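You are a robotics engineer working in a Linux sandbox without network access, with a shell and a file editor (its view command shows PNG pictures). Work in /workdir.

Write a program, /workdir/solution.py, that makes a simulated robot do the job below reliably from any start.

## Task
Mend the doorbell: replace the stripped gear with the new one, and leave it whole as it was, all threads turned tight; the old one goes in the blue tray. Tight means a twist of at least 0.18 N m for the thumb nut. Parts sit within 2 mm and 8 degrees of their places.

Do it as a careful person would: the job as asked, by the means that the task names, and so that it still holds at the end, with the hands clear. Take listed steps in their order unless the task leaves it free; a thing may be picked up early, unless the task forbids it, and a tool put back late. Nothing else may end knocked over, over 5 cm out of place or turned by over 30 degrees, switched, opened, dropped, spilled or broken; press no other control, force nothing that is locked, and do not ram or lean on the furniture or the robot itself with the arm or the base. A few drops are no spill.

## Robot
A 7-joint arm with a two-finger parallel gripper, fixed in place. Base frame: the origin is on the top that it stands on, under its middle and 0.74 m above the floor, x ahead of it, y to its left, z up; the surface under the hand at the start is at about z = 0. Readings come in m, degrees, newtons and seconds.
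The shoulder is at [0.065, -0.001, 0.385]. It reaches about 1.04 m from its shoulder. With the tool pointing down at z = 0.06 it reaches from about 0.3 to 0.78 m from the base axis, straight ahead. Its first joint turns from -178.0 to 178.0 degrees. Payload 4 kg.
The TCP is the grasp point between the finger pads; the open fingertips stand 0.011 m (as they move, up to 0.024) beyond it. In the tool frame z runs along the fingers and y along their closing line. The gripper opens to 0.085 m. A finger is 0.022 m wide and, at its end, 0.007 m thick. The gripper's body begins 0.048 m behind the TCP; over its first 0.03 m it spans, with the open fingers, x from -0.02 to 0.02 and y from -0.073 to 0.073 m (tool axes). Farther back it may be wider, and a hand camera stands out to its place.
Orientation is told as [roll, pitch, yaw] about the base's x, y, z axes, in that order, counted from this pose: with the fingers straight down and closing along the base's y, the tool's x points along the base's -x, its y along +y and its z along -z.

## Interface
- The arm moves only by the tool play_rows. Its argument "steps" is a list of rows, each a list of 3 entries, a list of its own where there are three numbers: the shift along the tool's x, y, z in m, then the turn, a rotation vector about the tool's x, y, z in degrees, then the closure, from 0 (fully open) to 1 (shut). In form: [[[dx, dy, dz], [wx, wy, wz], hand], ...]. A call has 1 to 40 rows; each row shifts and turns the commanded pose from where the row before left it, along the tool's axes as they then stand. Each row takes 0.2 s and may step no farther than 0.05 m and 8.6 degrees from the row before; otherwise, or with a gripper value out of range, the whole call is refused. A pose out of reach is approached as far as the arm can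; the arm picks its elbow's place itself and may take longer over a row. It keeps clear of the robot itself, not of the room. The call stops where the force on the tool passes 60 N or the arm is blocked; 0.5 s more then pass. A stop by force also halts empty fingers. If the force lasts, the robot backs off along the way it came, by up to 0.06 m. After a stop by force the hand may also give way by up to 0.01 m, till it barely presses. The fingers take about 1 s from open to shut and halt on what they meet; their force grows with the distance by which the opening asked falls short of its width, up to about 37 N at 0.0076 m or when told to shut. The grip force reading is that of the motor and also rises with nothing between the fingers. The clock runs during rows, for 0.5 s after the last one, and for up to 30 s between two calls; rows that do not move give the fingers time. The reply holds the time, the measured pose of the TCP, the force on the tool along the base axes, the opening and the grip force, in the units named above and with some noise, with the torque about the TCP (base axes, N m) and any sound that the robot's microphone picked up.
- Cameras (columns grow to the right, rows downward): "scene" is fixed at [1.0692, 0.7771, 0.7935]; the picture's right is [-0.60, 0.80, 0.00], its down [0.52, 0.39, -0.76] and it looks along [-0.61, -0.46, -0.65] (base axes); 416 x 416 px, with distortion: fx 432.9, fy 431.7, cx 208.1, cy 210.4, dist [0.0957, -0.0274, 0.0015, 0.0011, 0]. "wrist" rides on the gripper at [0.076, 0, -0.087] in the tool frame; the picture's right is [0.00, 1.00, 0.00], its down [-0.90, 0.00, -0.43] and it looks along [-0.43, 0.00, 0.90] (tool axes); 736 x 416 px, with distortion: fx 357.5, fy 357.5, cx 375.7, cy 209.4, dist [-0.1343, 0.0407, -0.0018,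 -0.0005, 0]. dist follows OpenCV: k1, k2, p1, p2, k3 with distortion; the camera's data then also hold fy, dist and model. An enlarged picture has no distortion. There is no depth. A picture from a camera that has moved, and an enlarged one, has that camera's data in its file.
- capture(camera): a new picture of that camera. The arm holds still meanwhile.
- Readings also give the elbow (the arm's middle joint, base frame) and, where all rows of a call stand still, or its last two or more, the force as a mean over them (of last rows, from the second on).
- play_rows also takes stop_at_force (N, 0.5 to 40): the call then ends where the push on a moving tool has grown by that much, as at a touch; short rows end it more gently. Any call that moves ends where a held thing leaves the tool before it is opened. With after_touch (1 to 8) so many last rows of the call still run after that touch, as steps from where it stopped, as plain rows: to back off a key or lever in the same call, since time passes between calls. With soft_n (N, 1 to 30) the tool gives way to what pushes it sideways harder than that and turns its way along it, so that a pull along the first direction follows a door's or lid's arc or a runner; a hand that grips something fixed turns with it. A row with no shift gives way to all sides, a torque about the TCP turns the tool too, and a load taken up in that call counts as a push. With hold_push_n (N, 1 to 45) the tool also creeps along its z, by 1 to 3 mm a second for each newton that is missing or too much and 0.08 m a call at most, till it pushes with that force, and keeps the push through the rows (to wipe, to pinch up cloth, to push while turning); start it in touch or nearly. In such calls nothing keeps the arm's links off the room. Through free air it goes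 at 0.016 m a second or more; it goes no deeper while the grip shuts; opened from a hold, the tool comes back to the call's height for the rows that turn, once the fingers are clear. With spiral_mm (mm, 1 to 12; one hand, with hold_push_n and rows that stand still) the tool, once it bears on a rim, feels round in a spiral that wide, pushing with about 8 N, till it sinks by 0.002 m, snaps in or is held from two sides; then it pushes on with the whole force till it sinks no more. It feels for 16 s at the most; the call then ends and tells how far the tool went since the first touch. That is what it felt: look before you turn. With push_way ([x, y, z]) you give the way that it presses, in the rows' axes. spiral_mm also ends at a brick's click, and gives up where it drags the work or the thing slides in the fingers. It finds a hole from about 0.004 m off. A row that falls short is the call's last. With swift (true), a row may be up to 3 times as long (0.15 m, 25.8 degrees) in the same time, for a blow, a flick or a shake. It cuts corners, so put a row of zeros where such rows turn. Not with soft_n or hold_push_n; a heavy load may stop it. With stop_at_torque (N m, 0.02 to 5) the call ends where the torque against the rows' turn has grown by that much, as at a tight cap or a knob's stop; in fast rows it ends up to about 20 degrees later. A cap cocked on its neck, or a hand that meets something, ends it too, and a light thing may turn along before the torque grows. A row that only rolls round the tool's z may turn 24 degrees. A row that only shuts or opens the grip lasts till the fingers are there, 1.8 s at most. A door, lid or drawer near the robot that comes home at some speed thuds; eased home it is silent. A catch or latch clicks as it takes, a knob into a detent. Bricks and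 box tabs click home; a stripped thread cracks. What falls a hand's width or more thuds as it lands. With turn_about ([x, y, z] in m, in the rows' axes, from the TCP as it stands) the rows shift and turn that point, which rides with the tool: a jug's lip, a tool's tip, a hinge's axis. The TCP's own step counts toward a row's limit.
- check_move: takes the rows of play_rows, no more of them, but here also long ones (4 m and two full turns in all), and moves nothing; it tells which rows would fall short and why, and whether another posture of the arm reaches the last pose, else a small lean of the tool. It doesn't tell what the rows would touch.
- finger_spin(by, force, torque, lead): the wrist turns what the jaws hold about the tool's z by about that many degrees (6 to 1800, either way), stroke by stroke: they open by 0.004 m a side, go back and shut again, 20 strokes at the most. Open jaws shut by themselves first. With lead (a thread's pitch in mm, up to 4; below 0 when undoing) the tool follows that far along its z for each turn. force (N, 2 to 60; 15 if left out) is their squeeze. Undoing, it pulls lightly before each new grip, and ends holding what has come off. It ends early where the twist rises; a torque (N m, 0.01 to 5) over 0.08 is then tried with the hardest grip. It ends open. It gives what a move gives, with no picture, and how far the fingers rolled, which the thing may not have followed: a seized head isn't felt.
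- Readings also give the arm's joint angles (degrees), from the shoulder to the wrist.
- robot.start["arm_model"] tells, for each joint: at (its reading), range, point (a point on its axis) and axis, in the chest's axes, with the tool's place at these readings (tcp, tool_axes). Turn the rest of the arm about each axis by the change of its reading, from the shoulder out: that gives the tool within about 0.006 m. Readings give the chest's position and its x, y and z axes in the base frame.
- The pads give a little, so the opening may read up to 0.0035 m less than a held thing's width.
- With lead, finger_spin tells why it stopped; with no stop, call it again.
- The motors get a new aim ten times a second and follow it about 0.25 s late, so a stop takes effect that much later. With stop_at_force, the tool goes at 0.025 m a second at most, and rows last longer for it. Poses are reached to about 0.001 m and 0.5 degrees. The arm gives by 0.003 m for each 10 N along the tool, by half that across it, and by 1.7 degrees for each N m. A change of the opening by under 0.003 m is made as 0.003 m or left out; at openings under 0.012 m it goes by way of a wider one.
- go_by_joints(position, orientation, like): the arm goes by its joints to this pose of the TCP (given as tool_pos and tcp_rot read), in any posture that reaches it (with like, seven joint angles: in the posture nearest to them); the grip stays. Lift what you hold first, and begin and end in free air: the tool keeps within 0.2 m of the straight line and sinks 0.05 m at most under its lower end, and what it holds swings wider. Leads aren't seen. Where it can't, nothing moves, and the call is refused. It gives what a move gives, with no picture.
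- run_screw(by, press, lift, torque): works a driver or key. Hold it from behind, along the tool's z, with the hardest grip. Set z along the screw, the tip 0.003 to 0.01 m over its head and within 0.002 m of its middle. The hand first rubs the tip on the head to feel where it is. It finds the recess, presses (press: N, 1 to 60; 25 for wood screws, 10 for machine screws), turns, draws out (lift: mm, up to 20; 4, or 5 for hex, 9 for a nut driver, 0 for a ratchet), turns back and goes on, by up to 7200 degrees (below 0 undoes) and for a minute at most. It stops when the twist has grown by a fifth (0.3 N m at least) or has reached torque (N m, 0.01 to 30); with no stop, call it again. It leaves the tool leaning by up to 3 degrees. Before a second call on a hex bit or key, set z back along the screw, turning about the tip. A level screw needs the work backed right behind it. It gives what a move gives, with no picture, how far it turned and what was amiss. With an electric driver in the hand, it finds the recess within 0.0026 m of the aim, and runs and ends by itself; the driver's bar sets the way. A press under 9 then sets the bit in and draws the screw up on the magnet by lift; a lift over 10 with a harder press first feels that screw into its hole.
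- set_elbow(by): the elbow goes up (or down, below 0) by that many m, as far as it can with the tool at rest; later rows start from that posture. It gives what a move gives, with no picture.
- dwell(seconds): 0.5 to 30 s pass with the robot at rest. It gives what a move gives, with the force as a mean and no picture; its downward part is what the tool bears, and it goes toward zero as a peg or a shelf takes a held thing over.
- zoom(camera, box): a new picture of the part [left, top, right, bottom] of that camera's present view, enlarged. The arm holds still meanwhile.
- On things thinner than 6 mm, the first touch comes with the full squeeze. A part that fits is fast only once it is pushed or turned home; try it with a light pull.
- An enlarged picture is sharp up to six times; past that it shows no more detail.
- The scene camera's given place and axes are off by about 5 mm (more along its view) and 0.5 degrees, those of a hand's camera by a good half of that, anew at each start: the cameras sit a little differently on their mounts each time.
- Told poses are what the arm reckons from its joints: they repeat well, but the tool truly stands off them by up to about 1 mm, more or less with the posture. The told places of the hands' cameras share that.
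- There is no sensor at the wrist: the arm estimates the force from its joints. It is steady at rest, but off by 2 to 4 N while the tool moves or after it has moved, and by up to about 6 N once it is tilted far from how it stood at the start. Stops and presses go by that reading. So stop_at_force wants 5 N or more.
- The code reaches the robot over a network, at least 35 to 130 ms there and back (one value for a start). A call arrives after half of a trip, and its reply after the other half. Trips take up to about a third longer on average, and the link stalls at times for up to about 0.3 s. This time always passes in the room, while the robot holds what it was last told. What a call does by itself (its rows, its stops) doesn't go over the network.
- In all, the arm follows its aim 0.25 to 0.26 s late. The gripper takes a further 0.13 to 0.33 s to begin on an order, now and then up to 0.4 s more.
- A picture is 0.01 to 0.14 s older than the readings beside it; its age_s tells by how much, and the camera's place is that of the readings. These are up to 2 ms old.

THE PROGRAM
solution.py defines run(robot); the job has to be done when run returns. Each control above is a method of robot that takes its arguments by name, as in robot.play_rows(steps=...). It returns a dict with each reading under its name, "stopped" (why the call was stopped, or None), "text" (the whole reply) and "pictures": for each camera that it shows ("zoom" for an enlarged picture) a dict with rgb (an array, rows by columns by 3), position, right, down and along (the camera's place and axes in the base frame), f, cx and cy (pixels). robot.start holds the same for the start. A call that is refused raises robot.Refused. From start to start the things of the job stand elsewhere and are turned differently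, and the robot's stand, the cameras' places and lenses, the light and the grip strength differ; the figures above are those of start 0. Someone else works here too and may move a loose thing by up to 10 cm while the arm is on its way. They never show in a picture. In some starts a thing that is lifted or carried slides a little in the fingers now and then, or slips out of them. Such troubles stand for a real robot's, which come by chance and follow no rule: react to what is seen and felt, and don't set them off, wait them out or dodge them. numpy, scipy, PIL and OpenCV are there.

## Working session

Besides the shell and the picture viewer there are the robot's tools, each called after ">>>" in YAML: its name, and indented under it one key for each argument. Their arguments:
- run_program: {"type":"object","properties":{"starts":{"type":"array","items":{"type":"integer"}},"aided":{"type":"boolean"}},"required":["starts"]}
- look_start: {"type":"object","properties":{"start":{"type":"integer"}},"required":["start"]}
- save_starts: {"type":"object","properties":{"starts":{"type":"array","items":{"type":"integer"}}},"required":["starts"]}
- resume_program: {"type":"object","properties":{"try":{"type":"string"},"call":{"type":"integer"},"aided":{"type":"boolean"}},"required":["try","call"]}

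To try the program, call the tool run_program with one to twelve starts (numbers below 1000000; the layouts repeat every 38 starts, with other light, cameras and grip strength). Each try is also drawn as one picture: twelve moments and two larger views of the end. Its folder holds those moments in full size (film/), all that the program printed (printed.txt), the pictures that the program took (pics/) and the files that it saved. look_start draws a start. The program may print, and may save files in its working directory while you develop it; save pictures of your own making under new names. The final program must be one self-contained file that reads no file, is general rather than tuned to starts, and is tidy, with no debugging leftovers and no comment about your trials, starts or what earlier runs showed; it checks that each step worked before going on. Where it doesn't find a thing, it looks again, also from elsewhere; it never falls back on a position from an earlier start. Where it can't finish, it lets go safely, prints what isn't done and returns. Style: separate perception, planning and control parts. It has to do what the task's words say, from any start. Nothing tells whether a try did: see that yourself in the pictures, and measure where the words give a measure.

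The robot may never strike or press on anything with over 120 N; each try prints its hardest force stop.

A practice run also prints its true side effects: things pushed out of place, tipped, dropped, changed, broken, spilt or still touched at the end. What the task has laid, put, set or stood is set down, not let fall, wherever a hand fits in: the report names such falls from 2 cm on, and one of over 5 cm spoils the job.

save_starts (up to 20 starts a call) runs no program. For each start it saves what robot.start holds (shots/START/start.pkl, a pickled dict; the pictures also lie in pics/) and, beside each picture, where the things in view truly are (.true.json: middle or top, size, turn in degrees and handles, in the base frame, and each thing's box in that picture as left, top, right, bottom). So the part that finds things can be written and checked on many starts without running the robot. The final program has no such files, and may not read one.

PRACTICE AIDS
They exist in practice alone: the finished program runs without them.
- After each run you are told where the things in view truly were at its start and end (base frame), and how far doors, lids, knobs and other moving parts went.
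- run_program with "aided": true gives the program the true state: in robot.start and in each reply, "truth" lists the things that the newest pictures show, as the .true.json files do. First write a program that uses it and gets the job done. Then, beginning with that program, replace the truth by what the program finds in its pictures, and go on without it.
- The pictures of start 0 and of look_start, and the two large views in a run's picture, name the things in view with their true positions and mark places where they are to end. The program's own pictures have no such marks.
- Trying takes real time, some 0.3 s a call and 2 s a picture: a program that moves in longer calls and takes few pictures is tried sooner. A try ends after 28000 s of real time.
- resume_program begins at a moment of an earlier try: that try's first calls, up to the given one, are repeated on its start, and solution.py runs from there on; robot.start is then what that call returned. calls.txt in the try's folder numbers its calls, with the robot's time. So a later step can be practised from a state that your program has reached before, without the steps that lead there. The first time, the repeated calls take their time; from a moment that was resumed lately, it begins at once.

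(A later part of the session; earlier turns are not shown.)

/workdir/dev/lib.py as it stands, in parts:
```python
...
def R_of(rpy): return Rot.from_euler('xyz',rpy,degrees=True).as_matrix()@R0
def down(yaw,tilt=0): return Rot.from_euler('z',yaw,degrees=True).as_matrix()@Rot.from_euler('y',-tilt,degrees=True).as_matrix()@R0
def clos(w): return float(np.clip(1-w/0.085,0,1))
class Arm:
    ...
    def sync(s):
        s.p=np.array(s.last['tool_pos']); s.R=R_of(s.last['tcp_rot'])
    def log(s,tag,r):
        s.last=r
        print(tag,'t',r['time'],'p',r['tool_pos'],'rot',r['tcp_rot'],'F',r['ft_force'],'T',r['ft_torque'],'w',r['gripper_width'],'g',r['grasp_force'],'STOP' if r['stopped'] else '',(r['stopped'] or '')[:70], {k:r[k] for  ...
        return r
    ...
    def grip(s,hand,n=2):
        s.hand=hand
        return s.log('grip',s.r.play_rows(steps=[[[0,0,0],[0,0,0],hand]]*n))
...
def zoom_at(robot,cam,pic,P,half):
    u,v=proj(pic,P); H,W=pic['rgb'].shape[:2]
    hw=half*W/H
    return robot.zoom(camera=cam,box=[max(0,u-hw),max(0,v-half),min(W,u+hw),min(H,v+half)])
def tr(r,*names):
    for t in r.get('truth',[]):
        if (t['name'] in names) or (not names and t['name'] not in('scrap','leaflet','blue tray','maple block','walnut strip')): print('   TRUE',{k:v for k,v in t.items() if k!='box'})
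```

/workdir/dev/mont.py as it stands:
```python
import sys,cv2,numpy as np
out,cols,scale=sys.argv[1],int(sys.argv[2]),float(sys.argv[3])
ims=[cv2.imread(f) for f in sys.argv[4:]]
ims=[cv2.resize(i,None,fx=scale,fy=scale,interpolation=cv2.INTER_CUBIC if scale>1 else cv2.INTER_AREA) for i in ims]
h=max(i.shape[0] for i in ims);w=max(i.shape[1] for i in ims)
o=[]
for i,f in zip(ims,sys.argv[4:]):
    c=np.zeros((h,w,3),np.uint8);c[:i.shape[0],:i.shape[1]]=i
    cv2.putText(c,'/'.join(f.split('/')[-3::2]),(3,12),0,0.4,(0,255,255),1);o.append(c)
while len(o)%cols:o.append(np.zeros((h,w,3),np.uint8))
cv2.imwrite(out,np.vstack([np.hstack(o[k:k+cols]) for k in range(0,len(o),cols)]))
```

```bash
cd /workdir; python3 - <<'E'
import json,numpy as np
for s in range(38):
    t=json.load(open(f'shots/{s}/pics/000_scene.true.json'))['things']
    g={th['name']:th for th in t}
    b=np.array(g['brass gong']['centre'][:2]); y=np.radians(g['brass gong']['yaw'])
    M=np.array([[np.cos(y),np.sin(y)],[-np.sin(y),np.cos(y)]])
    f=lambda p:np.round(M@(np.array(p[:2])-b),3)
    l=g.get('leaflet')
    print(s,'base',f([0,0]),'gear',f(g['new gear']['centre']),'r %.3f'%np.hypot(*g['new gear']['centre'][:2]),'tray',f(g['scrap']['top']), 'leaf',(f(l['centre']),(l['yaw']-g['brass gong']['yaw']+180)%360-180) if l else None)
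E
cat >> dev/lib.py <<'E'
def az(p): return math.degrees(math.atan2(p[1],p[0]-0.06))
class Arm2(Arm):
    def __init__(s,robot,hand=0.):
        super().__init__(robot,hand); s.syncyaw()
    def syncyaw(s):
        y=s.last['tcp_rot'][2]; want=s.last['joint angles'][6]-180+az(s.p)
        s.yaw=y+360*round((want-y)/360)
    def yaw_for(s,p,phi): return phi-180+az(p)
    def go(s,p,yaw=None,hand=None,step=0.045,still=0,tag='go',**kw):
        p=np.array(p,float); yaw=s.yaw if yaw is None else yaw
        if hand is not None: s.hand=hand
        rows=[]; n=max(1,int(math.ceil(np.linalg.norm(p-s.p)/step)))
        extra=abs(yaw-s.yaw)-8*n
        pure=np.linalg.norm(p-s.p)<1e-6
        if pure: extra=abs(yaw-s.yaw)
        if extra>0:
            s.R=s.R; k=int(math.ceil(extra/23)); d=np.sign(yaw-s.yaw)*extra/k
            for i in range(k): rows.append([[0,0,0],[0,0,-float(d)],s.hand]); s.R=s.R@Rot.from_euler('z',-d,degrees=True).as_matrix()
            s.yaw+=d*k
        if not pure or not rows:
            p0=s.p.copy(); y0=s.yaw
            for i in range(1,n+1): rows+=s.rows(p0+(p-p0)*i/n,down(y0+(yaw-y0)*i/n),0.05,8.5)
        s.yaw=yaw
        rows+=[[[0,0,0],[0,0,0],s.hand]]*still
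        for i in range(0,len(rows),40):
            r=s.r.play_rows(steps=rows[i:i+40],**kw); s.log(tag+str(np.round(p,4))+' %.1f'%yaw,r); print('      J',r['joint angles'])
            if r['stopped']: s.sync(); s.syncyaw(); break
        return r
    def look(s,P,half):
        r=s.r.capture(camera='wrist'); z=zoom_at(s.r,'wrist',r['pictures']['wrist'],P,half); return z
E
cat > dev/e1.py <<'E'
def run(robot):
    a=Arm2(robot); sc=robot.start['pictures']['scene']
    n=np.array([0.5657,-0.1273,0.094])
    P=lambda z:np.array([n[0],n[1],z])
    a.go([a.p[0],a.p[1],0.33])
    a.go(P(0.33),a.yaw_for(n,-120),hand=clos(0.036))
    z=0.109
    a.go(P(z+0.03)); a.go(P(z),step=0.01)
    for k in range(11):
        a.grip(1.,1)
        r=a.go(P(z),a.yaw+240); tr(r,'thumb nut'); z+=0.00067
        if k>=7:
            r=a.go(P(z+0.006),step=0.002,stop_at_force=7); tr(r,'thumb nut')
            if not r['stopped']: break
            a.go(P(z))
        a.grip(clos(0.036),1)
        a.go(P(z)); a.go(P(z),a.yaw-240)
    r=a.go(P(0.16)); tr(r,'thumb nut')
    a.look(a.p-[0,0,0.015],60)
    a.go([0.70,-0.15,0.16],a.yaw_for(n,90))
    a.go([0.70,-0.15,0.04])
    r=a.go([0.70,-0.15,0.015],step=0.005,stop_at_force=6); tr(r,'thumb nut')
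    a.grip(clos(0.04),1)
    r=a.go([0.70,-0.15,0.16]);tr(r,'thumb nut')
    a.go(P(0.14))
    a.look(P(0.085),50)
    zoom_at(robot,'scene',sc,P(0.08),35)
    a.go(P(0.0965),step=0.01)
    a.grip(1.,1)
    r=a.go(P(0.15),step=0.01,stop_at_force=15); tr(r)
    zoom_at(robot,'scene',sc,P(0.07),45)
    a.go(P(0.19))
    robot.capture(camera='wrist')
    a.go([0.56,-0.29,0.19])
    a.go([0.56,-0.29,0.075])
    r=a.go([0.56,-0.29,0.045],step=0.005,stop_at_force=6); tr(r)
    a.grip(clos(0.045),1)
    a.go([0.56,-0.29,0.16])
    zoom_at(robot,'scene',sc,P(0.05),35)
    a.go(P(0.135),hand=0.)
    for phi in (90,0,-90):
        a.go(a.p,a.yaw_for(n,phi)); z=a.look(P(0.05),60)
    tr(z)
E
cat dev/lib.py dev/e1.py > solution.py
```

```text
0 base [0.59 0.41] gear [-0.208  0.178] r 0.831 tray [0.23 0.02] leaf None
1 base [0.49 0.41] gear [-0.157  0.12 ] r 0.709 tray [0.23 0.02] leaf None
2 base [0.59 0.41] gear [-0.106  0.077] r 0.772 tray [0.23 0.02] leaf None
3 base [0.49  0.409] gear [-0.158 -0.035] r 0.785 tray [0.23  0.019] leaf None
4 base [0.49  0.409] gear [-0.291  0.004] r 0.880 tray [0.23  0.019] leaf (array([0.067, 0.279]), 16.0)
5 base [0.59 0.31] gear [-0.121 -0.056] r 0.799 tray [0.229 0.02 ] leaf (array([-0.049,  0.308]), -14.0)
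6 base [0.59 0.31] gear [-0.106  0.079] r 0.733 tray [0.23  0.019] leaf (array([0.035, 0.248]), 8.0)
7 base [0.49 0.31] gear [-0.181 -0.106] r 0.790 tray [0.23  0.021] leaf (array([0.14 , 0.288]), -19.0)
8 base [0.49 0.31] gear [-0.103  0.1  ] r 0.629 tray [0.23  0.021] leaf (array([-0.023,  0.316]), -17.0)
9 base [0.39 0.36] gear [-0.12   0.098] r 0.573 tray [0.229 0.02 ] leaf (array([-0.005,  0.279]), 8.0)
10 base [0.49 0.31] gear [-0.242  0.071] r 0.770 tray [0.23  0.021] leaf (array([0.126, 0.262]), -17.0)
11 base [0.49 0.41] gear [-0.139  0.052] r 0.724 tray [0.23 0.02] leaf None
12 base [0.54 0.31] gear [-0.202  0.004] r 0.803 tray [0.231 0.02 ] leaf (array([0.071, 0.225]), 1.0)
13 base [0.54 0.31] gear [-0.33   0.001] r 0.923 tray [0.231 0.02 ] leaf None
14 base [0.39 0.36] gear [-0.223 -0.059] r 0.742 tray [0.229 0.02 ] leaf (array([-0.001,  0.208]), 2.0)
15 base [0.49 0.41] gear [-0.279 -0.035] r 0.888 tray [0.23 0.02] leaf (array([0.145, 0.333]), -6.0)
16 base [0.49 0.31] gear [-0.145  0.057] r 0.684 tray [0.23  0.021] leaf None
17 base [0.59 0.41] gear [-0.171  0.058] r 0.838 tray [0.23 0.02] leaf (array([0.094, 0.289]), -21.0)
18 base [0.44 0.26] gear [-0.043 -0.088] r 0.596 tray [0.23  0.021] leaf (array([-0.066,  0.265]), -8.0)
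19 base [0.54 0.36] gear [-0.094 -0.093] r 0.779 tray [0.229 0.02 ] leaf (array([0.031, 0.253]), 0.0)
20 base [0.39 0.26] gear [-0.165  0.004] r 0.611 tray [0.23 0.02] leaf None
21 base [0.29 0.41] gear [-0.268 -0.135] r 0.780 tray [0.23  0.021] leaf (array([-0.003,  0.202]), 3.0)
22 base [0.39 0.41] gear [-0.221 -0.055] r 0.768 tray [0.231 0.02 ] leaf (array([-0.095,  0.198]), 3.0)
23 base [0.54 0.36] gear [-0.123 -0.089] r 0.800 tray [0.229 0.02 ] leaf (array([-0.012,  0.22 ]), -1.0)
24 base [0.54 0.36] gear [-0.251 -0.053] r 0.892 tray [0.229 0.02 ] leaf (array([0.031, 0.337]), 3.0)
25 base [0.59 0.41] gear [-0.13   0.214] r 0.746 tray [0.23 0.02] leaf (array([0.15 , 0.351]), -14.0)
26 base [0.54 0.31] gear [-0.136 -0.054] r 0.768 tray [0.231 0.02 ] leaf (array([0.008, 0.327]), -2.0)
27 base [0.44 0.26] gear [-0.011  0.117] r 0.473 tray [0.23  0.021] leaf (array([-0.04 ,  0.322]), -13.0)
28 base [0.44 0.26] gear [-0.221  0.148] r 0.670 tray [0.23  0.021] leaf None
29 base [0.441 0.36 ] gear [-0.115 -0.076] r 0.706 tray [0.231 0.02 ] leaf None
30 base [0.44 0.26] gear [-0.149 -0.012] r 0.649 tray [0.23  0.021] leaf (array([0.014, 0.283]), -9.0)
31 base [0.54 0.36] gear [-0.11  -0.086] r 0.787 tray [0.229 0.02 ] leaf None
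32 base [0.44 0.26] gear [-0.223 -0.042] r 0.728 tray [0.23  0.021] leaf None
33 base [0.54 0.36] gear [ 0.009 -0.118] r 0.714 tray [0.23 0.02] leaf (array([0.167, 0.215]), -2.0)
34 base [0.44 0.31] gear [-0.099 -0.124] r 0.692 tray [0.229 0.02 ] leaf (array([0.049, 0.322]), -7.0)
35 base [0.49 0.41] gear [-0.01  -0.096] r 0.711 tray [0.23 0.02] leaf (array([0.058, 0.28 ]), 8.0)
36 base [0.49 0.31] gear [-0.114 -0.077] r 0.718 tray [0.23  0.021] leaf (array([0.038, 0.256]), 16.0)
37 base [0.54 0.36] gear [-0.245  0.047] r 0.844 tray [0.229 0.02 ] leaf (array([-0.005,  0.337]), 16.0)
```

>>> run_program:
  starts: [10]
  aided: true

```text
start 10: the program ran to its end; ended at 147 s after 90 calls; force stops 0; side effects: none; picture: runs/009_start10/film.png
truly, at the start (base frame, m): new gear middle [0.687, -0.348, 0.004], turned -108.0 degrees; brass gong middle [0.566, -0.127, 0.059], turned 135.0 degrees; thumb nut middle [0.566, -0.127, 0.094], turned 135.0 degrees; scrap top [0.389, 0.021, 0.004], turned 131.0 degrees; leaflet middle [0.292, -0.223, 0.133], turned 118.0 degrees; blue tray middle [0.389, 0.021, 0.013], turned 131.0 degrees
truly, at the end (base frame, m): new gear middle [0.687, -0.348, 0.004], turned -108.0 degrees; steel pinion middle [0.566, -0.127, 0.039], turned 135.0 degrees; red striker middle [0.566, -0.127, 0.045], turned -135.0 degrees; brass gong middle [0.56, -0.291, 0.023], turned 135.0 degrees; thumb nut middle [0.702, -0.149, 0.012], turned -15.0 degrees; stripped gear middle [0.586, -0.148, 0.031], turned 135.0 degrees; scrap top [0.389, 0.021, 0.004], turned 131.0 degrees; blue tray middle [0.389, 0.021, 0.013], turned 131.0 degrees; leaflet middle [0.292, -0.223, 0.133], turned 118.0 degrees
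 'brass gong', 'centre': [0.561, -0.291, 0.023], 'size': [0.106, 0.106, 0.046], 'yaw': 135.0, 'tilt': 0, 'foot_top_z': [0.0, 0.046]}
   TRUE {'name': 'thumb nut', 'centre': [0.702, -0.149, 0.012], 'size': [0.026, 0.026, 0.024], 'yaw': -15.0, 'tilt': 0, 'foot_top_z': [0.0, 0.025]}
   TRUE {'name': 'stripped gear', 'centre': [0.586, -0.148, 0.031], 'size': [0.036, 0.036, 0.008], 'yaw': 135.0, 'tilt': 0, 'foot_top_z': [0.027, 0.035]}
grip t 139.1 p [0.5596, -0.2898, 0.0611] rot [0.0, -0.2, -104.2] F [0.7, -0.2, -1.4] T [-0.03, 0.4, 0.12] w 0.0449 g 0.0   {}
go[ 0.56 -0.29  0.16] -104.2 t 141.0 p [0.5593, -0.2903, 0.1595] rot [0.0, -0.2, -104.3] F [-1.8, -0.9, -1.3] T [0.21, -0.23, -0.1] w 0.0449 g 0.1   {}
      J [-51.1, 58.5, -43.7, 74.8, 41.7, 62.9, 78.2]
go[ 0.5657 -0.1273  0.135 ] -104.2 t 142.5 p [0.5645, -0.127, 0.1342] rot [0.0, -0.5, -104.3] F [-1.0, 2.2, -0.3] T [-0.36, -0.04, -0.11] w 0.0848 g 0.1   {}
      J [-37.2, 54.9, -41.5, 89.3, 43.4, 53.0, 56.3]
go[ 0.5657 -0.1273  0.135 ] -104.1 t 143.2 p [0.5649, -0.1272, 0.134] rot [0.0, -0.2, -104.3] F [-0.8, 1.5, -0.2] T [-0.27, -0.09, 0.02] w 0.0848 g 0.0   {}
      J [-37.4, 55.0, -41.7, 89.2, 43.3, 53.0, 56.5]
go[ 0.5657 -0.1273  0.135 ] -194.1 t 145.2 p [0.5656, -0.1273, 0.1342] rot [0.0, -0.1, 165.7] F [-0.8, 0.3, -1.6] T [-0.13, 0.24, 0.06] w 0.0848 g 0.0   {}
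      J [-8.4, 46.9, 9.7, 90.3, -10.2, 43.8, 8.3]
go[ 0.5657 -0.1273  0.135 ] -284.1 t 147.2 p [0.5658, -0.1273, 0.1338] rot [0.0, 0.0, 75.8] F [-0.7, -1.0, -0.3] T [0.14, 0.12, 0.15] w 0.0848 g 0.1   {}
      J [16.3, 58.1, 55.7, 91.5, -53.7, 60.5, -48.9]
   TRUE {'name': 'new gear', 'centre': [0.687, -0.348, 0.004], 'size': [0.036, 0.036, 0.008], 'yaw': -108.0, 'tilt': 0, 'foot_top_z': [0.0, 0.008]}
   TRUE {'name': 'steel pinion', 'centre': [0.566, -0.127, 0.039], 'size': [0.034, 0.034, 0.023], 'yaw': 135.0, 'tilt': 0, 'foot_top_z': [0.027, 0.05]}
   TRUE {'name': 'red striker', 'centre': [0.566, -0.127, 0.045], 'size': [0.084, 0.028, 0.01], 'yaw': -135.0, 'tilt': 0, 'foot_top_z': [0.04, 0.05]}
   TRUE {'name': 'brass gong', 'centre': [0.56, -0.291, 0.023], 'size': [0.106, 0.106, 0.046], 'yaw': 135.0, 'tilt': 0, 'foot_top_z': [0.0, 0.046]}
   TRUE {'name': 'thumb nut', 'centre': [0.702, -0.149, 0.012], 'size': [0.026, 0.026, 0.024], 'yaw': -15.0, 'tilt': 0, 'foot_top_z': [0.0, 0.025]}
   TRUE {'name': 'stripped gear', 'centre': [0.586, -0.148, 0.031], 'size': [0.036, 0.036, 0.008], 'yaw': 135.0, 'tilt': 0, 'foot_top_z': [0.027, 0.035]}
```

```bash
cd /workdir; cat $(ls -d runs/* | tail -1)/printed.txt | cut -c1-210 | sed -n '7,24p;75,200p' | grep -v "^      J"
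```

```text
go[ 0.5657 -0.1273  0.109 ] -314.1 t 5.5 p [0.5651, -0.1273, 0.109] rot [0.1, 0.0, 45.8] F [-0.2, -1.4, 0.3] T [0.29, 0.09, 0.27] w 0.0367 g 0.2   {}
grip t 6.8 p [0.5657, -0.1275, 0.1091] rot [0.1, 0.0, 45.9] F [0.7, -1.8, 0.8] T [0.25, 0.38, 0.17] w 0.026 g 38.0   {}
go[ 0.5657 -0.1273  0.109 ] -74.1 t 10.8 p [0.5652, -0.1285, 0.1095] rot [-0.1, -0.1, -74.0] F [-3.6, -0.3, -0.7] T [-0.23, 0.12, 0.13] w 0.026 g 37.9   {}
   TRUE {'name': 'thumb nut', 'centre': [0.566, -0.127, 0.095], 'size': [0.026, 0.026, 0.024], 'yaw': 15.0, 'tilt': 0, 'foot_top_z': [0.083, 0.107]}
grip t 11.9 p [0.5657, -0.1276, 0.1094] rot [-0.1, -0.1, -74.0] F [-1.5, 0.8, -0.4] T [-0.18, 0.05, 0.11] w 0.036 g 0.0   {}
go[ 0.5657 -0.1273  0.1097] -74.1 t 12.7 p [0.5655, -0.1276, 0.1094] rot [-0.1, -0.1, -74.0] F [-1.4, 0.7, -0.4] T [-0.17, 0.06, 0.12] w 0.036 g 0.0   {}
go[ 0.5657 -0.1273  0.1097] -314.1 t 16.5 p [0.5659, -0.1272, 0.1104] rot [-0.1, -0.2, 45.6] F [-1.6, -0.8, -1.0] T [-0.1, -0.05, 0.22] w 0.036 g 0.1   {}
grip t 17.9 p [0.5657, -0.1274, 0.11] rot [-0.2, -0.2, 46.0] F [-0.7, -1.0, -1.5] T [-0.09, -0.12, 0.23] w 0.0256 g 38.3   {}
go[ 0.5657 -0.1273  0.1097] -74.1 t 21.7 p [0.5653, -0.1283, 0.1102] rot [0.0, -0.4, -73.9] F [-3.1, 0.3, 2.6] T [-0.2, 0.3, 0.26] w 0.0256 g 37.9   {}
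   TRUE {'name': 'thumb nut', 'centre': [0.566, -0.127, 0.096], 'size': [0.026, 0.026, 0.024], 'yaw': -105.0, 'tilt': 0, 'foot_top_z': [0.083, 0.108]}
grip t 22.9 p [0.5658, -0.1277, 0.1093] rot [0.1, -0.2, -74.1] F [-0.1, 0.5, 0.9] T [-0.09, 0.03, 0.25] w 0.0364 g 0.1   {}
go[ 0.5657 -0.1273  0.1103] -74.1 t 23.7 p [0.5655, -0.1275, 0.1106] rot [0.1, -0.2, -74.1] F [0.0, 0.8, 0.8] T [-0.12, 0.13, 0.21] w 0.0364 g 0.2   {}
   TRUE {'name': 'thumb nut', 'centre': [0.566, -0.127, 0.1], 'size': [0.026, 0.026, 0.024], 'yaw': -105.0, 'tilt': 0, 'foot_top_z': [0.087, 0.112]}
go[ 0.5657 -0.1273  0.1204] -74.1 t 88.9 p [0.5652, -0.1286, 0.1143] rot [0.0, -0.3, -74.2] F [-3.1, -1.6, 0.2] T [-0.23, -0.01, 0.12] w 0.0256 g 37.9 STOP stopped in row 4: the force on the tool changed by as 
   TRUE {'name': 'thumb nut', 'centre': [0.566, -0.127, 0.1], 'size': [0.026, 0.026, 0.024], 'yaw': -105.0, 'tilt': 0, 'foot_top_z': [0.087, 0.112]}
go[ 0.5657 -0.1273  0.1144] -74.2 t 89.7 p [0.5653, -0.1287, 0.1143] rot [-0.1, 0.1, -74.2] F [-3.8, -3.8, 0.1] T [-0.31, -0.05, 0.22] w 0.0256 g 38.1   {}
grip t 91.3 p [0.5653, -0.1287, 0.1143] rot [-0.1, 0.1, -74.1] F [-1.8, 1.4, 0.0] T [-0.22, 0.0, 0.2] w 0.0364 g 0.1   {}
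go[ 0.5657 -0.1273  0.1144] -74.2 t 92.1 p [0.5653, -0.1287, 0.1142] rot [-0.1, 0.1, -74.1] F [-1.8, 1.3, -0.1] T [-0.2, 0.0, 0.2] w 0.0364 g 0.0   {}
go[ 0.5657 -0.1273  0.1144] -314.2 t 95.9 p [0.5668, -0.1258, 0.1147] rot [0.1, -0.4, 45.9] F [-1.0, -0.8, -0.7] T [0.09, 0.03, 0.22] w 0.0364 g 0.0   {}
grip t 97.3 p [0.567, -0.1265, 0.1146] rot [0.1, -0.4, 46.0] F [1.4, -1.8, -1.1] T [0.05, 0.01, 0.18] w 0.0256 g 37.7   {}
go[ 0.5657 -0.1273  0.1144] -74.2 t 101.1 p [0.5655, -0.1299, 0.1148] rot [-0.1, -0.4, -73.8] F [-1.4, -3.4, -0.8] T [-0.46, 0.28, 0.03] w 0.0256 g 38.2   {}
   TRUE {'name': 'thumb nut', 'centre': [0.566, -0.127, 0.1], 'size': [0.026, 0.026, 0.024], 'yaw': 135.0, 'tilt': 0, 'foot_top_z': [0.088, 0.113]}
go[ 0.5657 -0.1273  0.121 ] -74.2 t 102.5 p [0.5655, -0.1299, 0.1148] rot [-0.2, -0.4, -73.7] F [-1.2, 1.1, -0.6] T [-0.29, 0.26, 0.06] w 0.0256 g 38.4 STOP stopped in row 4: the force on the tool changed by as
   TRUE {'name': 'thumb nut', 'centre': [0.566, -0.127, 0.1], 'size': [0.026, 0.026, 0.024], 'yaw': 136.0, 'tilt': 0, 'foot_top_z': [0.088, 0.113]}
go[ 0.5657 -0.1273  0.115 ] -73.7 t 103.2 p [0.5655, -0.1299, 0.1148] rot [-0.1, -0.3, -73.8] F [0.4, -1.5, -1.1] T [-0.36, 0.24, 0.03] w 0.0256 g 36.9   {}
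grip t 104.4 p [0.566, -0.1272, 0.1152] rot [0.1, 0.2, -73.9] F [-0.6, 0.2, -0.5] T [-0.09, 0.3, 0.12] w 0.0364 g 0.0   {}
go[ 0.5657 -0.1273  0.115 ] -73.7 t 105.2 p [0.566, -0.1272, 0.1153] rot [0.1, 0.2, -73.9] F [-0.6, 0.1, -0.5] T [-0.08, 0.31, 0.11] w 0.0364 g 0.1   {}
go[ 0.5657 -0.1273  0.115 ] -313.7 t 109.1 p [0.5659, -0.127, 0.1151] rot [-0.1, -0.1, 46.2] F [-1.4, 0.9, -0.7] T [-0.3, 0.1, 0.16] w 0.0364 g 0.2   {}
grip t 110.9 p [0.5658, -0.1273, 0.115] rot [-0.1, -0.1, 46.1] F [-0.4, 0.9, -0.3] T [-0.29, 0.33, 0.12] w 0.026 g 38.1   {}
go[ 0.5657 -0.1273  0.115 ] -73.7 t 114.7 p [0.5659, -0.1285, 0.1157] rot [0.2, 0.1, -73.5] F [-1.9, -0.5, -0.3] T [-0.18, 0.19, 0.27] w 0.026 g 38.3   {}
   TRUE {'name': 'thumb nut', 'centre': [0.566, -0.127, 0.101], 'size': [0.026, 0.026, 0.024], 'yaw': 16.0, 'tilt': 0, 'foot_top_z': [0.089, 0.113]}
go[ 0.5657 -0.1273  0.1217] -73.7 t 116.1 p [0.5661, -0.1273, 0.1226] rot [0.2, 0.2, -73.8] F [0.1, -0.1, -0.2] T [0.04, 0.14, 0.02] w 0.026 g 37.2   {}
   TRUE {'name': 'thumb nut', 'centre': [0.567, -0.126, 0.108], 'size': [0.026, 0.026, 0.024], 'yaw': 16.0, 'tilt': 0, 'foot_top_z': [0.096, 0.12]}
go[ 0.5657 -0.1273  0.16  ] -73.7 t 117.0 p [0.5663, -0.1275, 0.1607] rot [0.2, 0.2, -73.9] F [-0.9, -0.1, -1.2] T [-0.08, 0.07, 0.04] w 0.026 g 37.9   {}
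   TRUE {'name': 'thumb nut', 'centre': [0.567, -0.126, 0.146], 'size': [0.026, 0.026, 0.024], 'yaw': 16.0, 'tilt': 0, 'foot_top_z': [0.134, 0.159]}
go[ 0.7  -0.15  0.16] -104.1 t 118.6 p [0.7004, -0.1502, 0.1602] rot [0.0, 0.3, -104.2] F [-1.8, 0.5, -0.9] T [-0.23, -0.17, 0.01] w 0.026 g 37.7   {}
go[ 0.7  -0.15  0.04] -104.1 t 119.7 p [0.701, -0.1503, 0.041] rot [0.2, 0.2, -104.1] F [0.0, 0.7, -0.6] T [-0.09, 0.33, -0.16] w 0.026 g 37.7   {}
go[ 0.7   -0.15   0.015] -104.1 t 121.5 p [0.7004, -0.15, 0.0269] rot [0.2, 0.3, -104.1] F [-1.0, 1.9, 0.3] T [-0.27, -0.07, 0.16] w 0.026 g 37.9 STOP stopped in row 6: the force on the tool changed by as much 
   TRUE {'name': 'thumb nut', 'centre': [0.701, -0.149, 0.012], 'size': [0.026, 0.026, 0.024], 'yaw': -15.0, 'tilt': 0, 'foot_top_z': [0.0, 0.025]}
grip t 122.6 p [0.7022, -0.151, 0.0268] rot [0.5, 0.2, -104.2] F [2.7, 1.0, -1.2] T [-0.34, 0.02, 0.16] w 0.04 g 0.1   {}
go[ 0.7  -0.15  0.16] -104.1 t 123.8 p [0.6996, -0.1493, 0.1596] rot [0.0, -0.2, -104.2] F [-3.3, 1.2, -0.3] T [-0.06, -0.19, 0.1] w 0.04 g 0.0   {}
   TRUE {'name': 'thumb nut', 'centre': [0.702, -0.149, 0.012], 'size': [0.026, 0.026, 0.024], 'yaw': -15.0, 'tilt': 0, 'foot_top_z': [0.0, 0.025]}
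go[ 0.5657 -0.1273  0.14  ] -104.1 t 125.9 p [0.5671, -0.1262, 0.14] rot [-0.1, -0.2, -104.2] F [-1.6, -1.2, -0.8] T [0.18, -0.16, -0.1] w 0.04 g 0.1   {}
go[ 0.5657 -0.1273  0.0965] -104.1 t 128.5 p [0.5665, -0.1268, 0.097] rot [0.0, -0.2, -104.2] F [0.1, 0.7, -0.4] T [-0.14, 0.12, 0.02] w 0.04 g 0.0   {}
grip t 129.8 p [0.5662, -0.1267, 0.097] rot [-0.1, -0.2, -104.2] F [-1.0, 0.4, -0.6] T [-0.08, 0.22, 0.16] w 0.0256 g 37.6   {}
go[ 0.5657 -0.1273  0.15  ] -104.1 t 132.6 p [0.5661, -0.1267, 0.1505] rot [0.0, -0.2, -104.2] F [0.8, -0.6, -4.2] T [0.03, 0.39, -0.01] w 0.0256 g 38.0   {}
   TRUE {'name': 'new gear', 'centre': [0.687, -0.348, 0.004], 'size': [0.036, 0.036, 0.008], 'yaw': -108.0, 'tilt': 0, 'foot_top_z': [0.0, 0.008]}
   TRUE {'name': 'brass gong', 'centre': [0.566, -0.128, 0.113], 'size': [0.106, 0.106, 0.046], 'yaw': 135.0, 'tilt': 0, 'foot_top_z': [0.089, 0.136]}
   TRUE {'name': 'thumb nut', 'centre': [0.702, -0.149, 0.012], 'size': [0.026, 0.026, 0.024], 'yaw': -15.0, 'tilt': 0, 'foot_top_z': [0.0, 0.025]}
go[ 0.5657 -0.1273  0.19  ] -104.1 t 133.4 p [0.5665, -0.127, 0.1909] rot [-0.1, -0.2, -104.2] F [-0.5, 1.0, -3.1] T [-0.04, 0.15, 0.03] w 0.0256 g 37.5   {}
go[ 0.56 -0.29  0.19] -104.1 t 134.9 p [0.56, -0.2888, 0.1908] rot [-0.1, 0.0, -104.2] F [0.5, 0.1, -4.7] T [-0.13, 0.3, 0.0] w 0.0256 g 37.6   {}
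go[ 0.56  -0.29   0.075] -104.1 t 136.2 p [0.5599, -0.2903, 0.0765] rot [0.0, -0.2, -104.2] F [-1.5, -0.2, -1.5] T [0.05, -0.08, 0.04] w 0.0256 g 38.4   {}
go[ 0.56  -0.29   0.045] -104.1 t 137.9 p [0.5606, -0.2901, 0.0611] rot [0.0, -0.2, -104.2] F [0.4, -0.5, -3.0] T [0.0, 0.33, 0.21] w 0.0256 g 37.2 STOP stopped in row 6: the force on the tool changed by as muc
   TRUE {'name': 'new gear', 'centre': [0.687, -0.348, 0.004], 'size': [0.036, 0.036, 0.008], 'yaw': -108.0, 'tilt': 0, 'foot_top_z': [0.0, 0.008]}
   TRUE {'name': 'steel pinion', 'centre': [0.566, -0.127, 0.039], 'size': [0.034, 0.034, 0.023], 'yaw': 135.0, 'tilt': 0, 'foot_top_z': [0.027, 0.05]}
   TRUE {'name': 'red striker', 'centre': [0.566, -0.127, 0.045], 'size': [0.084, 0.028, 0.01], 'yaw': -135.0, 'tilt': 0, 'foot_top_z': [0.04, 0.05]}
   TRUE {'name': 'brass gong', 'centre': [0.561, -0.291, 0.023], 'size': [0.106, 0.106, 0.046], 'yaw': 135.0, 'tilt': 0, 'foot_top_z': [0.0, 0.046]}
   TRUE {'name': 'thumb nut', 'centre': [0.702, -0.149, 0.012], 'size': [0.026, 0.026, 0.024], 'yaw': -15.0, 'tilt': 0, 'foot_top_z': [0.0, 0.025]}
   TRUE {'name': 'stripped gear', 'centre': [0.586, -0.148, 0.031], 'size': [0.036, 0.036, 0.008], 'yaw': 135.0, 'tilt': 0, 'foot_top_z': [0.027, 0.035]}
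grip t 139.1 p [0.5596, -0.2898, 0.0611] rot [0.0, -0.2, -104.2] F [0.7, -0.2, -1.4] T [-0.03, 0.4, 0.12] w 0.0449 g 0.0   {}
go[ 0.56 -0.29  0.16] -104.2 t 141.0 p [0.5593, -0.2903, 0.1595] rot [0.0, -0.2, -104.3] F [-1.8, -0.9, -1.3] T [0.21, -0.23, -0.1] w 0.0449 g 0.1   {}
go[ 0.5657 -0.1273  0.135 ] -104.2 t 142.5 p [0.5645, -0.127, 0.1342] rot [0.0, -0.5, -104.3] F [-1.0, 2.2, -0.3] T [-0.36, -0.04, -0.11] w 0.0848 g 0.1   {}
go[ 0.5657 -0.1273  0.135 ] -104.1 t 143.2 p [0.5649, -0.1272, 0.134] rot [0.0, -0.2, -104.3] F [-0.8, 1.5, -0.2] T [-0.27, -0.09, 0.02] w 0.0848 g 0.0   {}
go[ 0.5657 -0.1273  0.135 ] -194.1 t 145.2 p [0.5656, -0.1273, 0.1342] rot [0.0, -0.1, 165.7] F [-0.8, 0.3, -1.6] T [-0.13, 0.24, 0.06] w 0.0848 g 0.0   {}
go[ 0.5657 -0.1273  0.135 ] -284.1 t 147.2 p [0.5658, -0.1273, 0.1338] rot [0.0, 0.0, 75.8] F [-0.7, -1.0, -0.3] T [0.14, 0.12, 0.15] w 0.0848 g 0.1   {}
   TRUE {'name': 'new gear', 'centre': [0.687, -0.348, 0.004], 'size': [0.036, 0.036, 0.008], 'yaw': -108.0, 'tilt': 0, 'foot_top_z': [0.0, 0.008]}
   TRUE {'name': 'steel pinion', 'centre': [0.566, -0.127, 0.039], 'size': [0.034, 0.034, 0.023], 'yaw': 135.0, 'tilt': 0, 'foot_top_z': [0.027, 0.05]}
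   TRUE {'name': 'red striker', 'centre': [0.566, -0.127, 0.045], 'size': [0.084, 0.028, 0.01], 'yaw': -135.0, 'tilt': 0, 'foot_top_z': [0.04, 0.05]}
   TRUE {'name': 'brass gong', 'centre': [0.56, -0.291, 0.023], 'size': [0.106, 0.106, 0.046], 'yaw': 135.0, 'tilt': 0, 'foot_top_z': [0.0, 0.046]}
   TRUE {'name': 'thumb nut', 'centre': [0.702, -0.149, 0.012], 'size': [0.026, 0.026, 0.024], 'yaw': -15.0, 'tilt': 0, 'foot_top_z': [0.0, 0.025]}
   TRUE {'name': 'stripped gear', 'centre': [0.586, -0.148, 0.031], 'size': [0.036, 0.036, 0.008], 'yaw': 135.0, 'tilt': 0, 'foot_top_z': [0.027, 0.035]}
```

```bash
cd /workdir; ls runs/009_start10/pics/*zoom.png; python3 dev/mont.py dev/a.png 2 1 $(ls runs/009_start10/pics/*zoom.png | sed -n '1p;2p;5,8p'); grep "^      J" runs/009_start10/printed.txt | sed -n 1,12p
```

```text
runs/009_start10/pics/079_zoom.png
runs/009_start10/pics/088_zoom.png
runs/009_start10/pics/089_zoom.png
runs/009_start10/pics/094_zoom.png
runs/009_start10/pics/103_zoom.png
runs/009_start10/pics/107_zoom.png
runs/009_start10/pics/111_zoom.png
runs/009_start10/pics/114_zoom.png
      J [15.3, 33.2, 50.4, 86.1, -26.2, 73.0, -141.9]
      J [-3.8, 32.5, 17.9, 77.2, -9.9, 71.8, -111.8]
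      J [-5.1, 46.8, 15.3, 90.3, -15.8, 45.1, -107.1]
      J [-5.5, 49.7, 14.6, 91.1, -16.9, 41.4, -106.2]
      J [-44.8, 66.4, -59.5, 89.2, 62.8, 62.8, 74.9]
      J [-44.7, 66.4, -59.5, 89.2, 62.8, 62.7, 74.8]
      J [6.3, 53.2, 35.2, 91.8, -38.8, 47.6, -89.5]
      J [-40.9, 60.8, -49.2, 89.6, 53.8, 55.5, 80.0]
      J [-40.8, 60.8, -49.2, 89.5, 53.6, 55.4, 79.8]
      J [13.5, 58.0, 49.3, 92.0, -51.8, 55.1, -80.4]
      J [-36.8, 57.1, -40.3, 89.6, 45.2, 50.6, 85.7]
      J [-37.0, 57.1, -40.5, 89.5, 44.8, 50.5, 86.0]
```

View /workdir/dev/a.png

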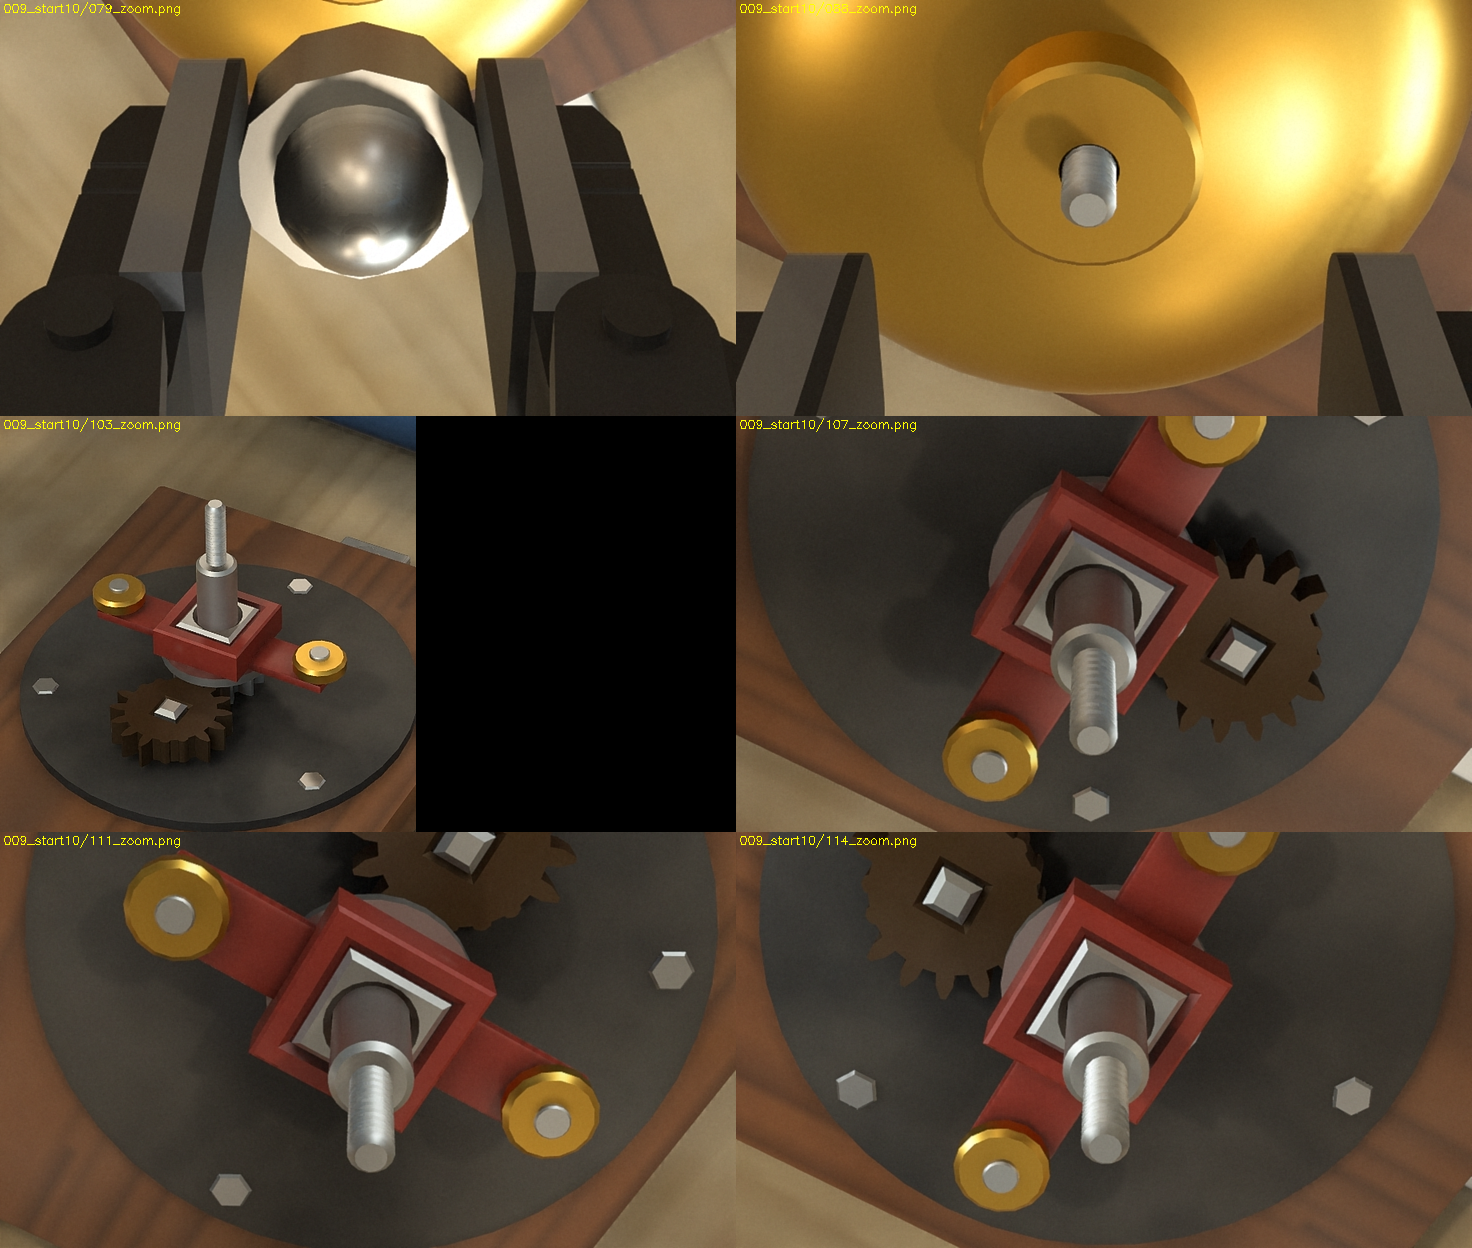

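```bash
cd /workdir; python3 - <<'E'
import re
s=open('dev/lib.py').read()
s=s.replace("; print('      J',r['joint angles'])","")
s=s.replace("if r['stopped']: s.sync(); s.syncyaw(); break","if r['stopped']: s.p[2]=r['tool_pos'][2]; break")
s=s.replace("print('   TRUE',{k:v for k,v in t.items() if k!='box'})","print('   TRUE',t['name'],t['centre'],t['yaw'],t['tilt'],t['foot_top_z'])")
s+='''
def settle(a,n=4,tol=0.00025):
    t=a.p.copy()
    for i in range(n):
        e=t-np.array(a.last['tool_pos'])
        if np.abs(e).max()<tol: break
        a.p=t-e; a.go(t,tag='  settle')
def shot(a,P,half,name):
    r=a.r.capture(camera='wrist') if not hasattr(a,'cam') else None
    if r: 
        a.cam=r['pictures']['wrist']; p=np.array(a.last['tool_pos']); R=R_of(a.last['tcp_rot'])
        a.camt={k:(R.T@(a.cam[k]-(p if k=='position' else 0))) for k in('position','right','down','along')}
    p=np.array(a.last['tool_pos']); R=R_of(a.last['tcp_rot'])
    c=dict(a.cam); c.update({k:R@v+(p if k=='position' else 0) for k,v in a.camt.items()})
    z=zoom_at(a.r,'wrist',c,P,half)
    pickle.dump(dict(pic=z['pictures']['zoom'],last={k:v for k,v in a.last.items() if k!='pictures'},truth=z.get('truth')),open(name+'.pkl','wb'))
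    return z
'''
open('dev/lib.py','w').write(s)
E
cat > dev/e1.py <<'E'
def run(robot):
    robot.start=robot.dwell(seconds=0.5)
    a=Arm2(robot); sc=robot.capture(camera='scene')['pictures']['scene']
    a.R=down(a.yaw)
    n=np.array([0.5657,-0.1273,0.094])
    P=lambda z:np.array([n[0],n[1],z])
    def elbow():
        r=robot.set_elbow(by=0.2); a.log('elbow',r); print(r['joint angles'])
    def park(name,xy,w,zlo):
        Q=lambda z:np.array([xy[0],xy[1],z])
        a.go(Q(a.p[2])); a.go(Q(zlo+0.012))
        zoom_at(robot,'scene',sc,Q(0.03),35)
        r=a.go(Q(zlo-0.01),step=0.005,stop_at_force=6); tr(r,name)
        a.grip(clos(w),1)
        a.go(Q(0.075),hand=clos(w)); a.grip(0.,1); shot(a,Q(0.01),60,name+'_table'); a.go(Q(0.14))
    a.go(P(0.135),-135); elbow(); settle(a)
    shot(a,P(0.05),70,'post_striker')
    a.go(P(0.09),hand=clos(0.04)); a.go(P(0.066),step=0.01); settle(a)
    a.grip(1.,1); shot(a,P(0.05),70,'striker_grip')
    r=a.go(P(0.135),step=0.01,stop_at_force=15); tr(r,'red striker')
    shot(a,a.p-[0,0,0.015],70,'striker_hand')
    park('red striker',(0.66,-0.22),0.04,0.026)
    a.go(P(0.135),-135); shot(a,P(0.05),50,'post_pinion')
    zoom_at(robot,'scene',sc,P(0.05),35)
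    a.go(P(0.09),hand=clos(0.032)); a.go(P(0.066),step=0.01); settle(a)
    a.grip(1.,1)
    r=a.go(P(0.135),step=0.01,stop_at_force=15); tr(r,'steel pinion')
    shot(a,a.p-[0,0,0.015],70,'pinion_hand')
    park('steel pinion',(0.72,-0.25),0.032,0.039)
    G=lambda z:np.array([n[0]+0.0205,n[1]-0.0205,z])
    a.go(G(0.135),-225); elbow()
    a.go(G(0.09)); shot(a,G(0.035),50,'old_gear')
    a.go(G(0.07),hand=clos(0.048)); a.go(G(0.051),step=0.01); settle(a)
    a.grip(1.,1)
    r=a.go(G(0.075),step=0.005,stop_at_force=15); tr(r,'stripped gear')
    shot(a,a.p-[0,0,0.015],70,'old_hand')
    a.go(G(0.135))
    park('stripped gear',(0.389,0.021),0.048,0.028)
    a.go(G(0.135)); a.go(G(0.09)); shot(a,G(0.035),50,'spindle'); shot(a,P(0.05),80,'post_a')
    zoom_at(robot,'scene',sc,P(0.05),35)
    a.go(P(0.135))
    for y in (-225,-135,-45,-315):
        a.go(P(0.135),y); elbow(); shot(a,P(0.055),95,'post%d'%y)
    N=lambda z:np.array([0.687,-0.348,z])
    a.go(N(0.135),-225); a.go(N(0.07)); z=shot(a,N(0.008),50,'new_gear'); tr(z)
    a.go(N(0.07)+[0,0.04,0.06])
    for w in (0.085,0.06,0.036,0.02):
        a.grip(clos(w),1)
        p=np.array(a.last['tool_pos']); R=R_of(a.last['tcp_rot'])
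        for sg in (-1,1): shot(a,p+R@[0.011,sg*(w/2+0.003),0.005],45,'finger_%d_%d'%(w*1000,sg))
E
cat dev/lib.py dev/e1.py > solution.py
```

```text
(no output)
```

>>> resume_program:
  try: "runs/009_start10"
  call: 90
  aided: true

```text
start 10: the program ran to its end; ended at 259 s after 107 calls; force stops 0; side effects: none; picture: runs/010_start10/film.png
truly, at the start (base frame, m): new gear middle [0.687, -0.348, 0.004], turned -108.0 degrees; brass gong middle [0.566, -0.127, 0.059], turned 135.0 degrees; thumb nut middle [0.566, -0.127, 0.094], turned 135.0 degrees; scrap top [0.389, 0.021, 0.004], turned 131.0 degrees; leaflet middle [0.292, -0.223, 0.133], turned 118.0 degrees; blue tray middle [0.389, 0.021, 0.013], turned 131.0 degrees
truly, at the end (base frame, m): new gear middle [0.687, -0.348, 0.004], turned -108.0 degrees; steel pinion middle [0.719, -0.251, 0.012], turned 135.0 degrees; red striker middle [0.66, -0.22, 0.005], turned -135.0 degrees; brass gong middle [0.56, -0.291, 0.023], turned 135.0 degrees; thumb nut middle [0.702, -0.149, 0.012], turned -15.0 degrees; stripped gear middle [0.39, 0.023, 0.008], turned 135.0 degrees; scrap top [0.389, 0.021, 0.004], turned 131.0 degrees; leaflet middle [0.292, -0.223, 0.133], turned 118.0 degrees
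9.9, -9.4, 44.1, -23.3]
go[ 0.5657 -0.1273  0.135 ] -135.0 t 234.3 p [0.5664, -0.1281, 0.135] rot [0.0, -0.2, -135.1] F [-0.6, 0.1, -2.5] T [0.0, 0.08, 0.0] w 0.0852 g 0.1   {}
elbow t 235.5 p [0.5662, -0.1281, 0.1345] rot [-0.1, -0.2, -135.4] F [-0.9, 0.3, -2.1] T [0.01, 0.2, 0.05] w 0.0852 g 0.0   {'out of reach, approached as far as the arm can': 'row 1'}
[-25.2, 48.8, -18.7, 89.2, 19.9, 45.6, 43.0]
go[ 0.5657 -0.1273  0.135 ] -45.0 t 238.1 p [0.5661, -0.1281, 0.1343] rot [-0.1, 0.0, -45.5] F [-1.0, 0.7, -0.9] T [-0.03, 0.0, 0.15] w 0.0852 g 0.0   {}
elbow t 240.8 p [0.5656, -0.1271, 0.1345] rot [-0.1, 0.0, -45.1] F [-1.6, 0.4, -0.5] T [-0.1, 0.01, -0.02] w 0.0852 g 0.1   {'out of reach, approached as far as the arm can': 'row 1'}
[-20.7, 47.5, -10.8, 89.8, 11.6, 43.9, 139.9]
go[ 0.5657 -0.1273  0.135 ] -315.0 t 245.6 p [0.5664, -0.127, 0.1355] rot [0.2, 0.3, 44.7] F [-1.4, 1.1, -0.4] T [-0.18, 0.06, 0.17] w 0.0852 g 0.0   {}
elbow t 248.3 p [0.566, -0.127, 0.135] rot [0.3, 0.3, 44.8] F [-0.9, -0.6, -1.0] T [0.07, 0.12, -0.02] w 0.0852 g 0.0   {'out of reach, approached as far as the arm can': 'row 1'}
[-2.2, 47.8, 20.2, 90.2, -20.7, 46.0, -104.4]
go[ 0.687 -0.348  0.135] -225.0 t 251.1 p [0.6859, -0.3484, 0.1346] rot [0.2, -0.1, 134.5] F [-2.6, 1.4, 0.6] T [-0.1, -0.27, -0.05] w 0.0852 g 0.1   {}
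go[ 0.687 -0.348  0.07 ] -225.0 t 252.2 p [0.6861, -0.3483, 0.0697] rot [0.3, -0.1, 134.9] F [-0.2, 1.3, 0.6] T [-0.03, 0.15, 0.18] w 0.0852 g 0.1   {}
   TRUE new gear [0.687, -0.348, 0.004] -108.0 0 [0.0, 0.008]
   TRUE steel pinion [0.719, -0.251, 0.012] 135.0 0 [0.0, 0.023]
   TRUE red striker [0.66, -0.22, 0.005] -135.0 0 [0.0, 0.01]
   TRUE brass gong [0.56, -0.291, 0.023] 135.0 0 [0.0, 0.046]
   TRUE thumb nut [0.702, -0.149, 0.012] -15.0 0 [0.0, 0.025]
   TRUE stripped gear [0.39, 0.023, 0.008] 135.0 0 [0.004, 0.012]
go[ 0.687 -0.308  0.13 ] -225.0 t 254.0 p [0.6872, -0.3097, 0.1297] rot [0.2, -0.1, 134.9] F [-0.7, 0.7, 0.1] T [-0.1, 0.05, 0.1] w 0.0852 g 0.0   {}
grip t 254.8 p [0.6871, -0.3095, 0.1293] rot [0.2, -0.1, 134.9] F [-0.8, 0.6, 0.2] T [-0.1, 0.04, 0.1] w 0.0852 g 0.1   {}
grip t 256.4 p [0.6871, -0.3095, 0.1294] rot [0.2, -0.1, 134.9] F [-0.8, 0.6, 0.3] T [-0.1, 0.03, 0.09] w 0.0604 g 0.1   {}
grip t 257.9 p [0.6871, -0.3095, 0.1294] rot [0.2, -0.1, 134.9] F [-0.7, 0.7, 0.2] T [-0.11, 0.05, 0.09] w 0.0364 g 0.1   {}
grip t 259.2 p [0.6871, -0.3095, 0.1294] rot [0.2, -0.1, 134.9] F [-0.7, 0.7, 0.3] T [-0.11, 0.05, 0.09] w 0.0204 g 0.1   {}
```

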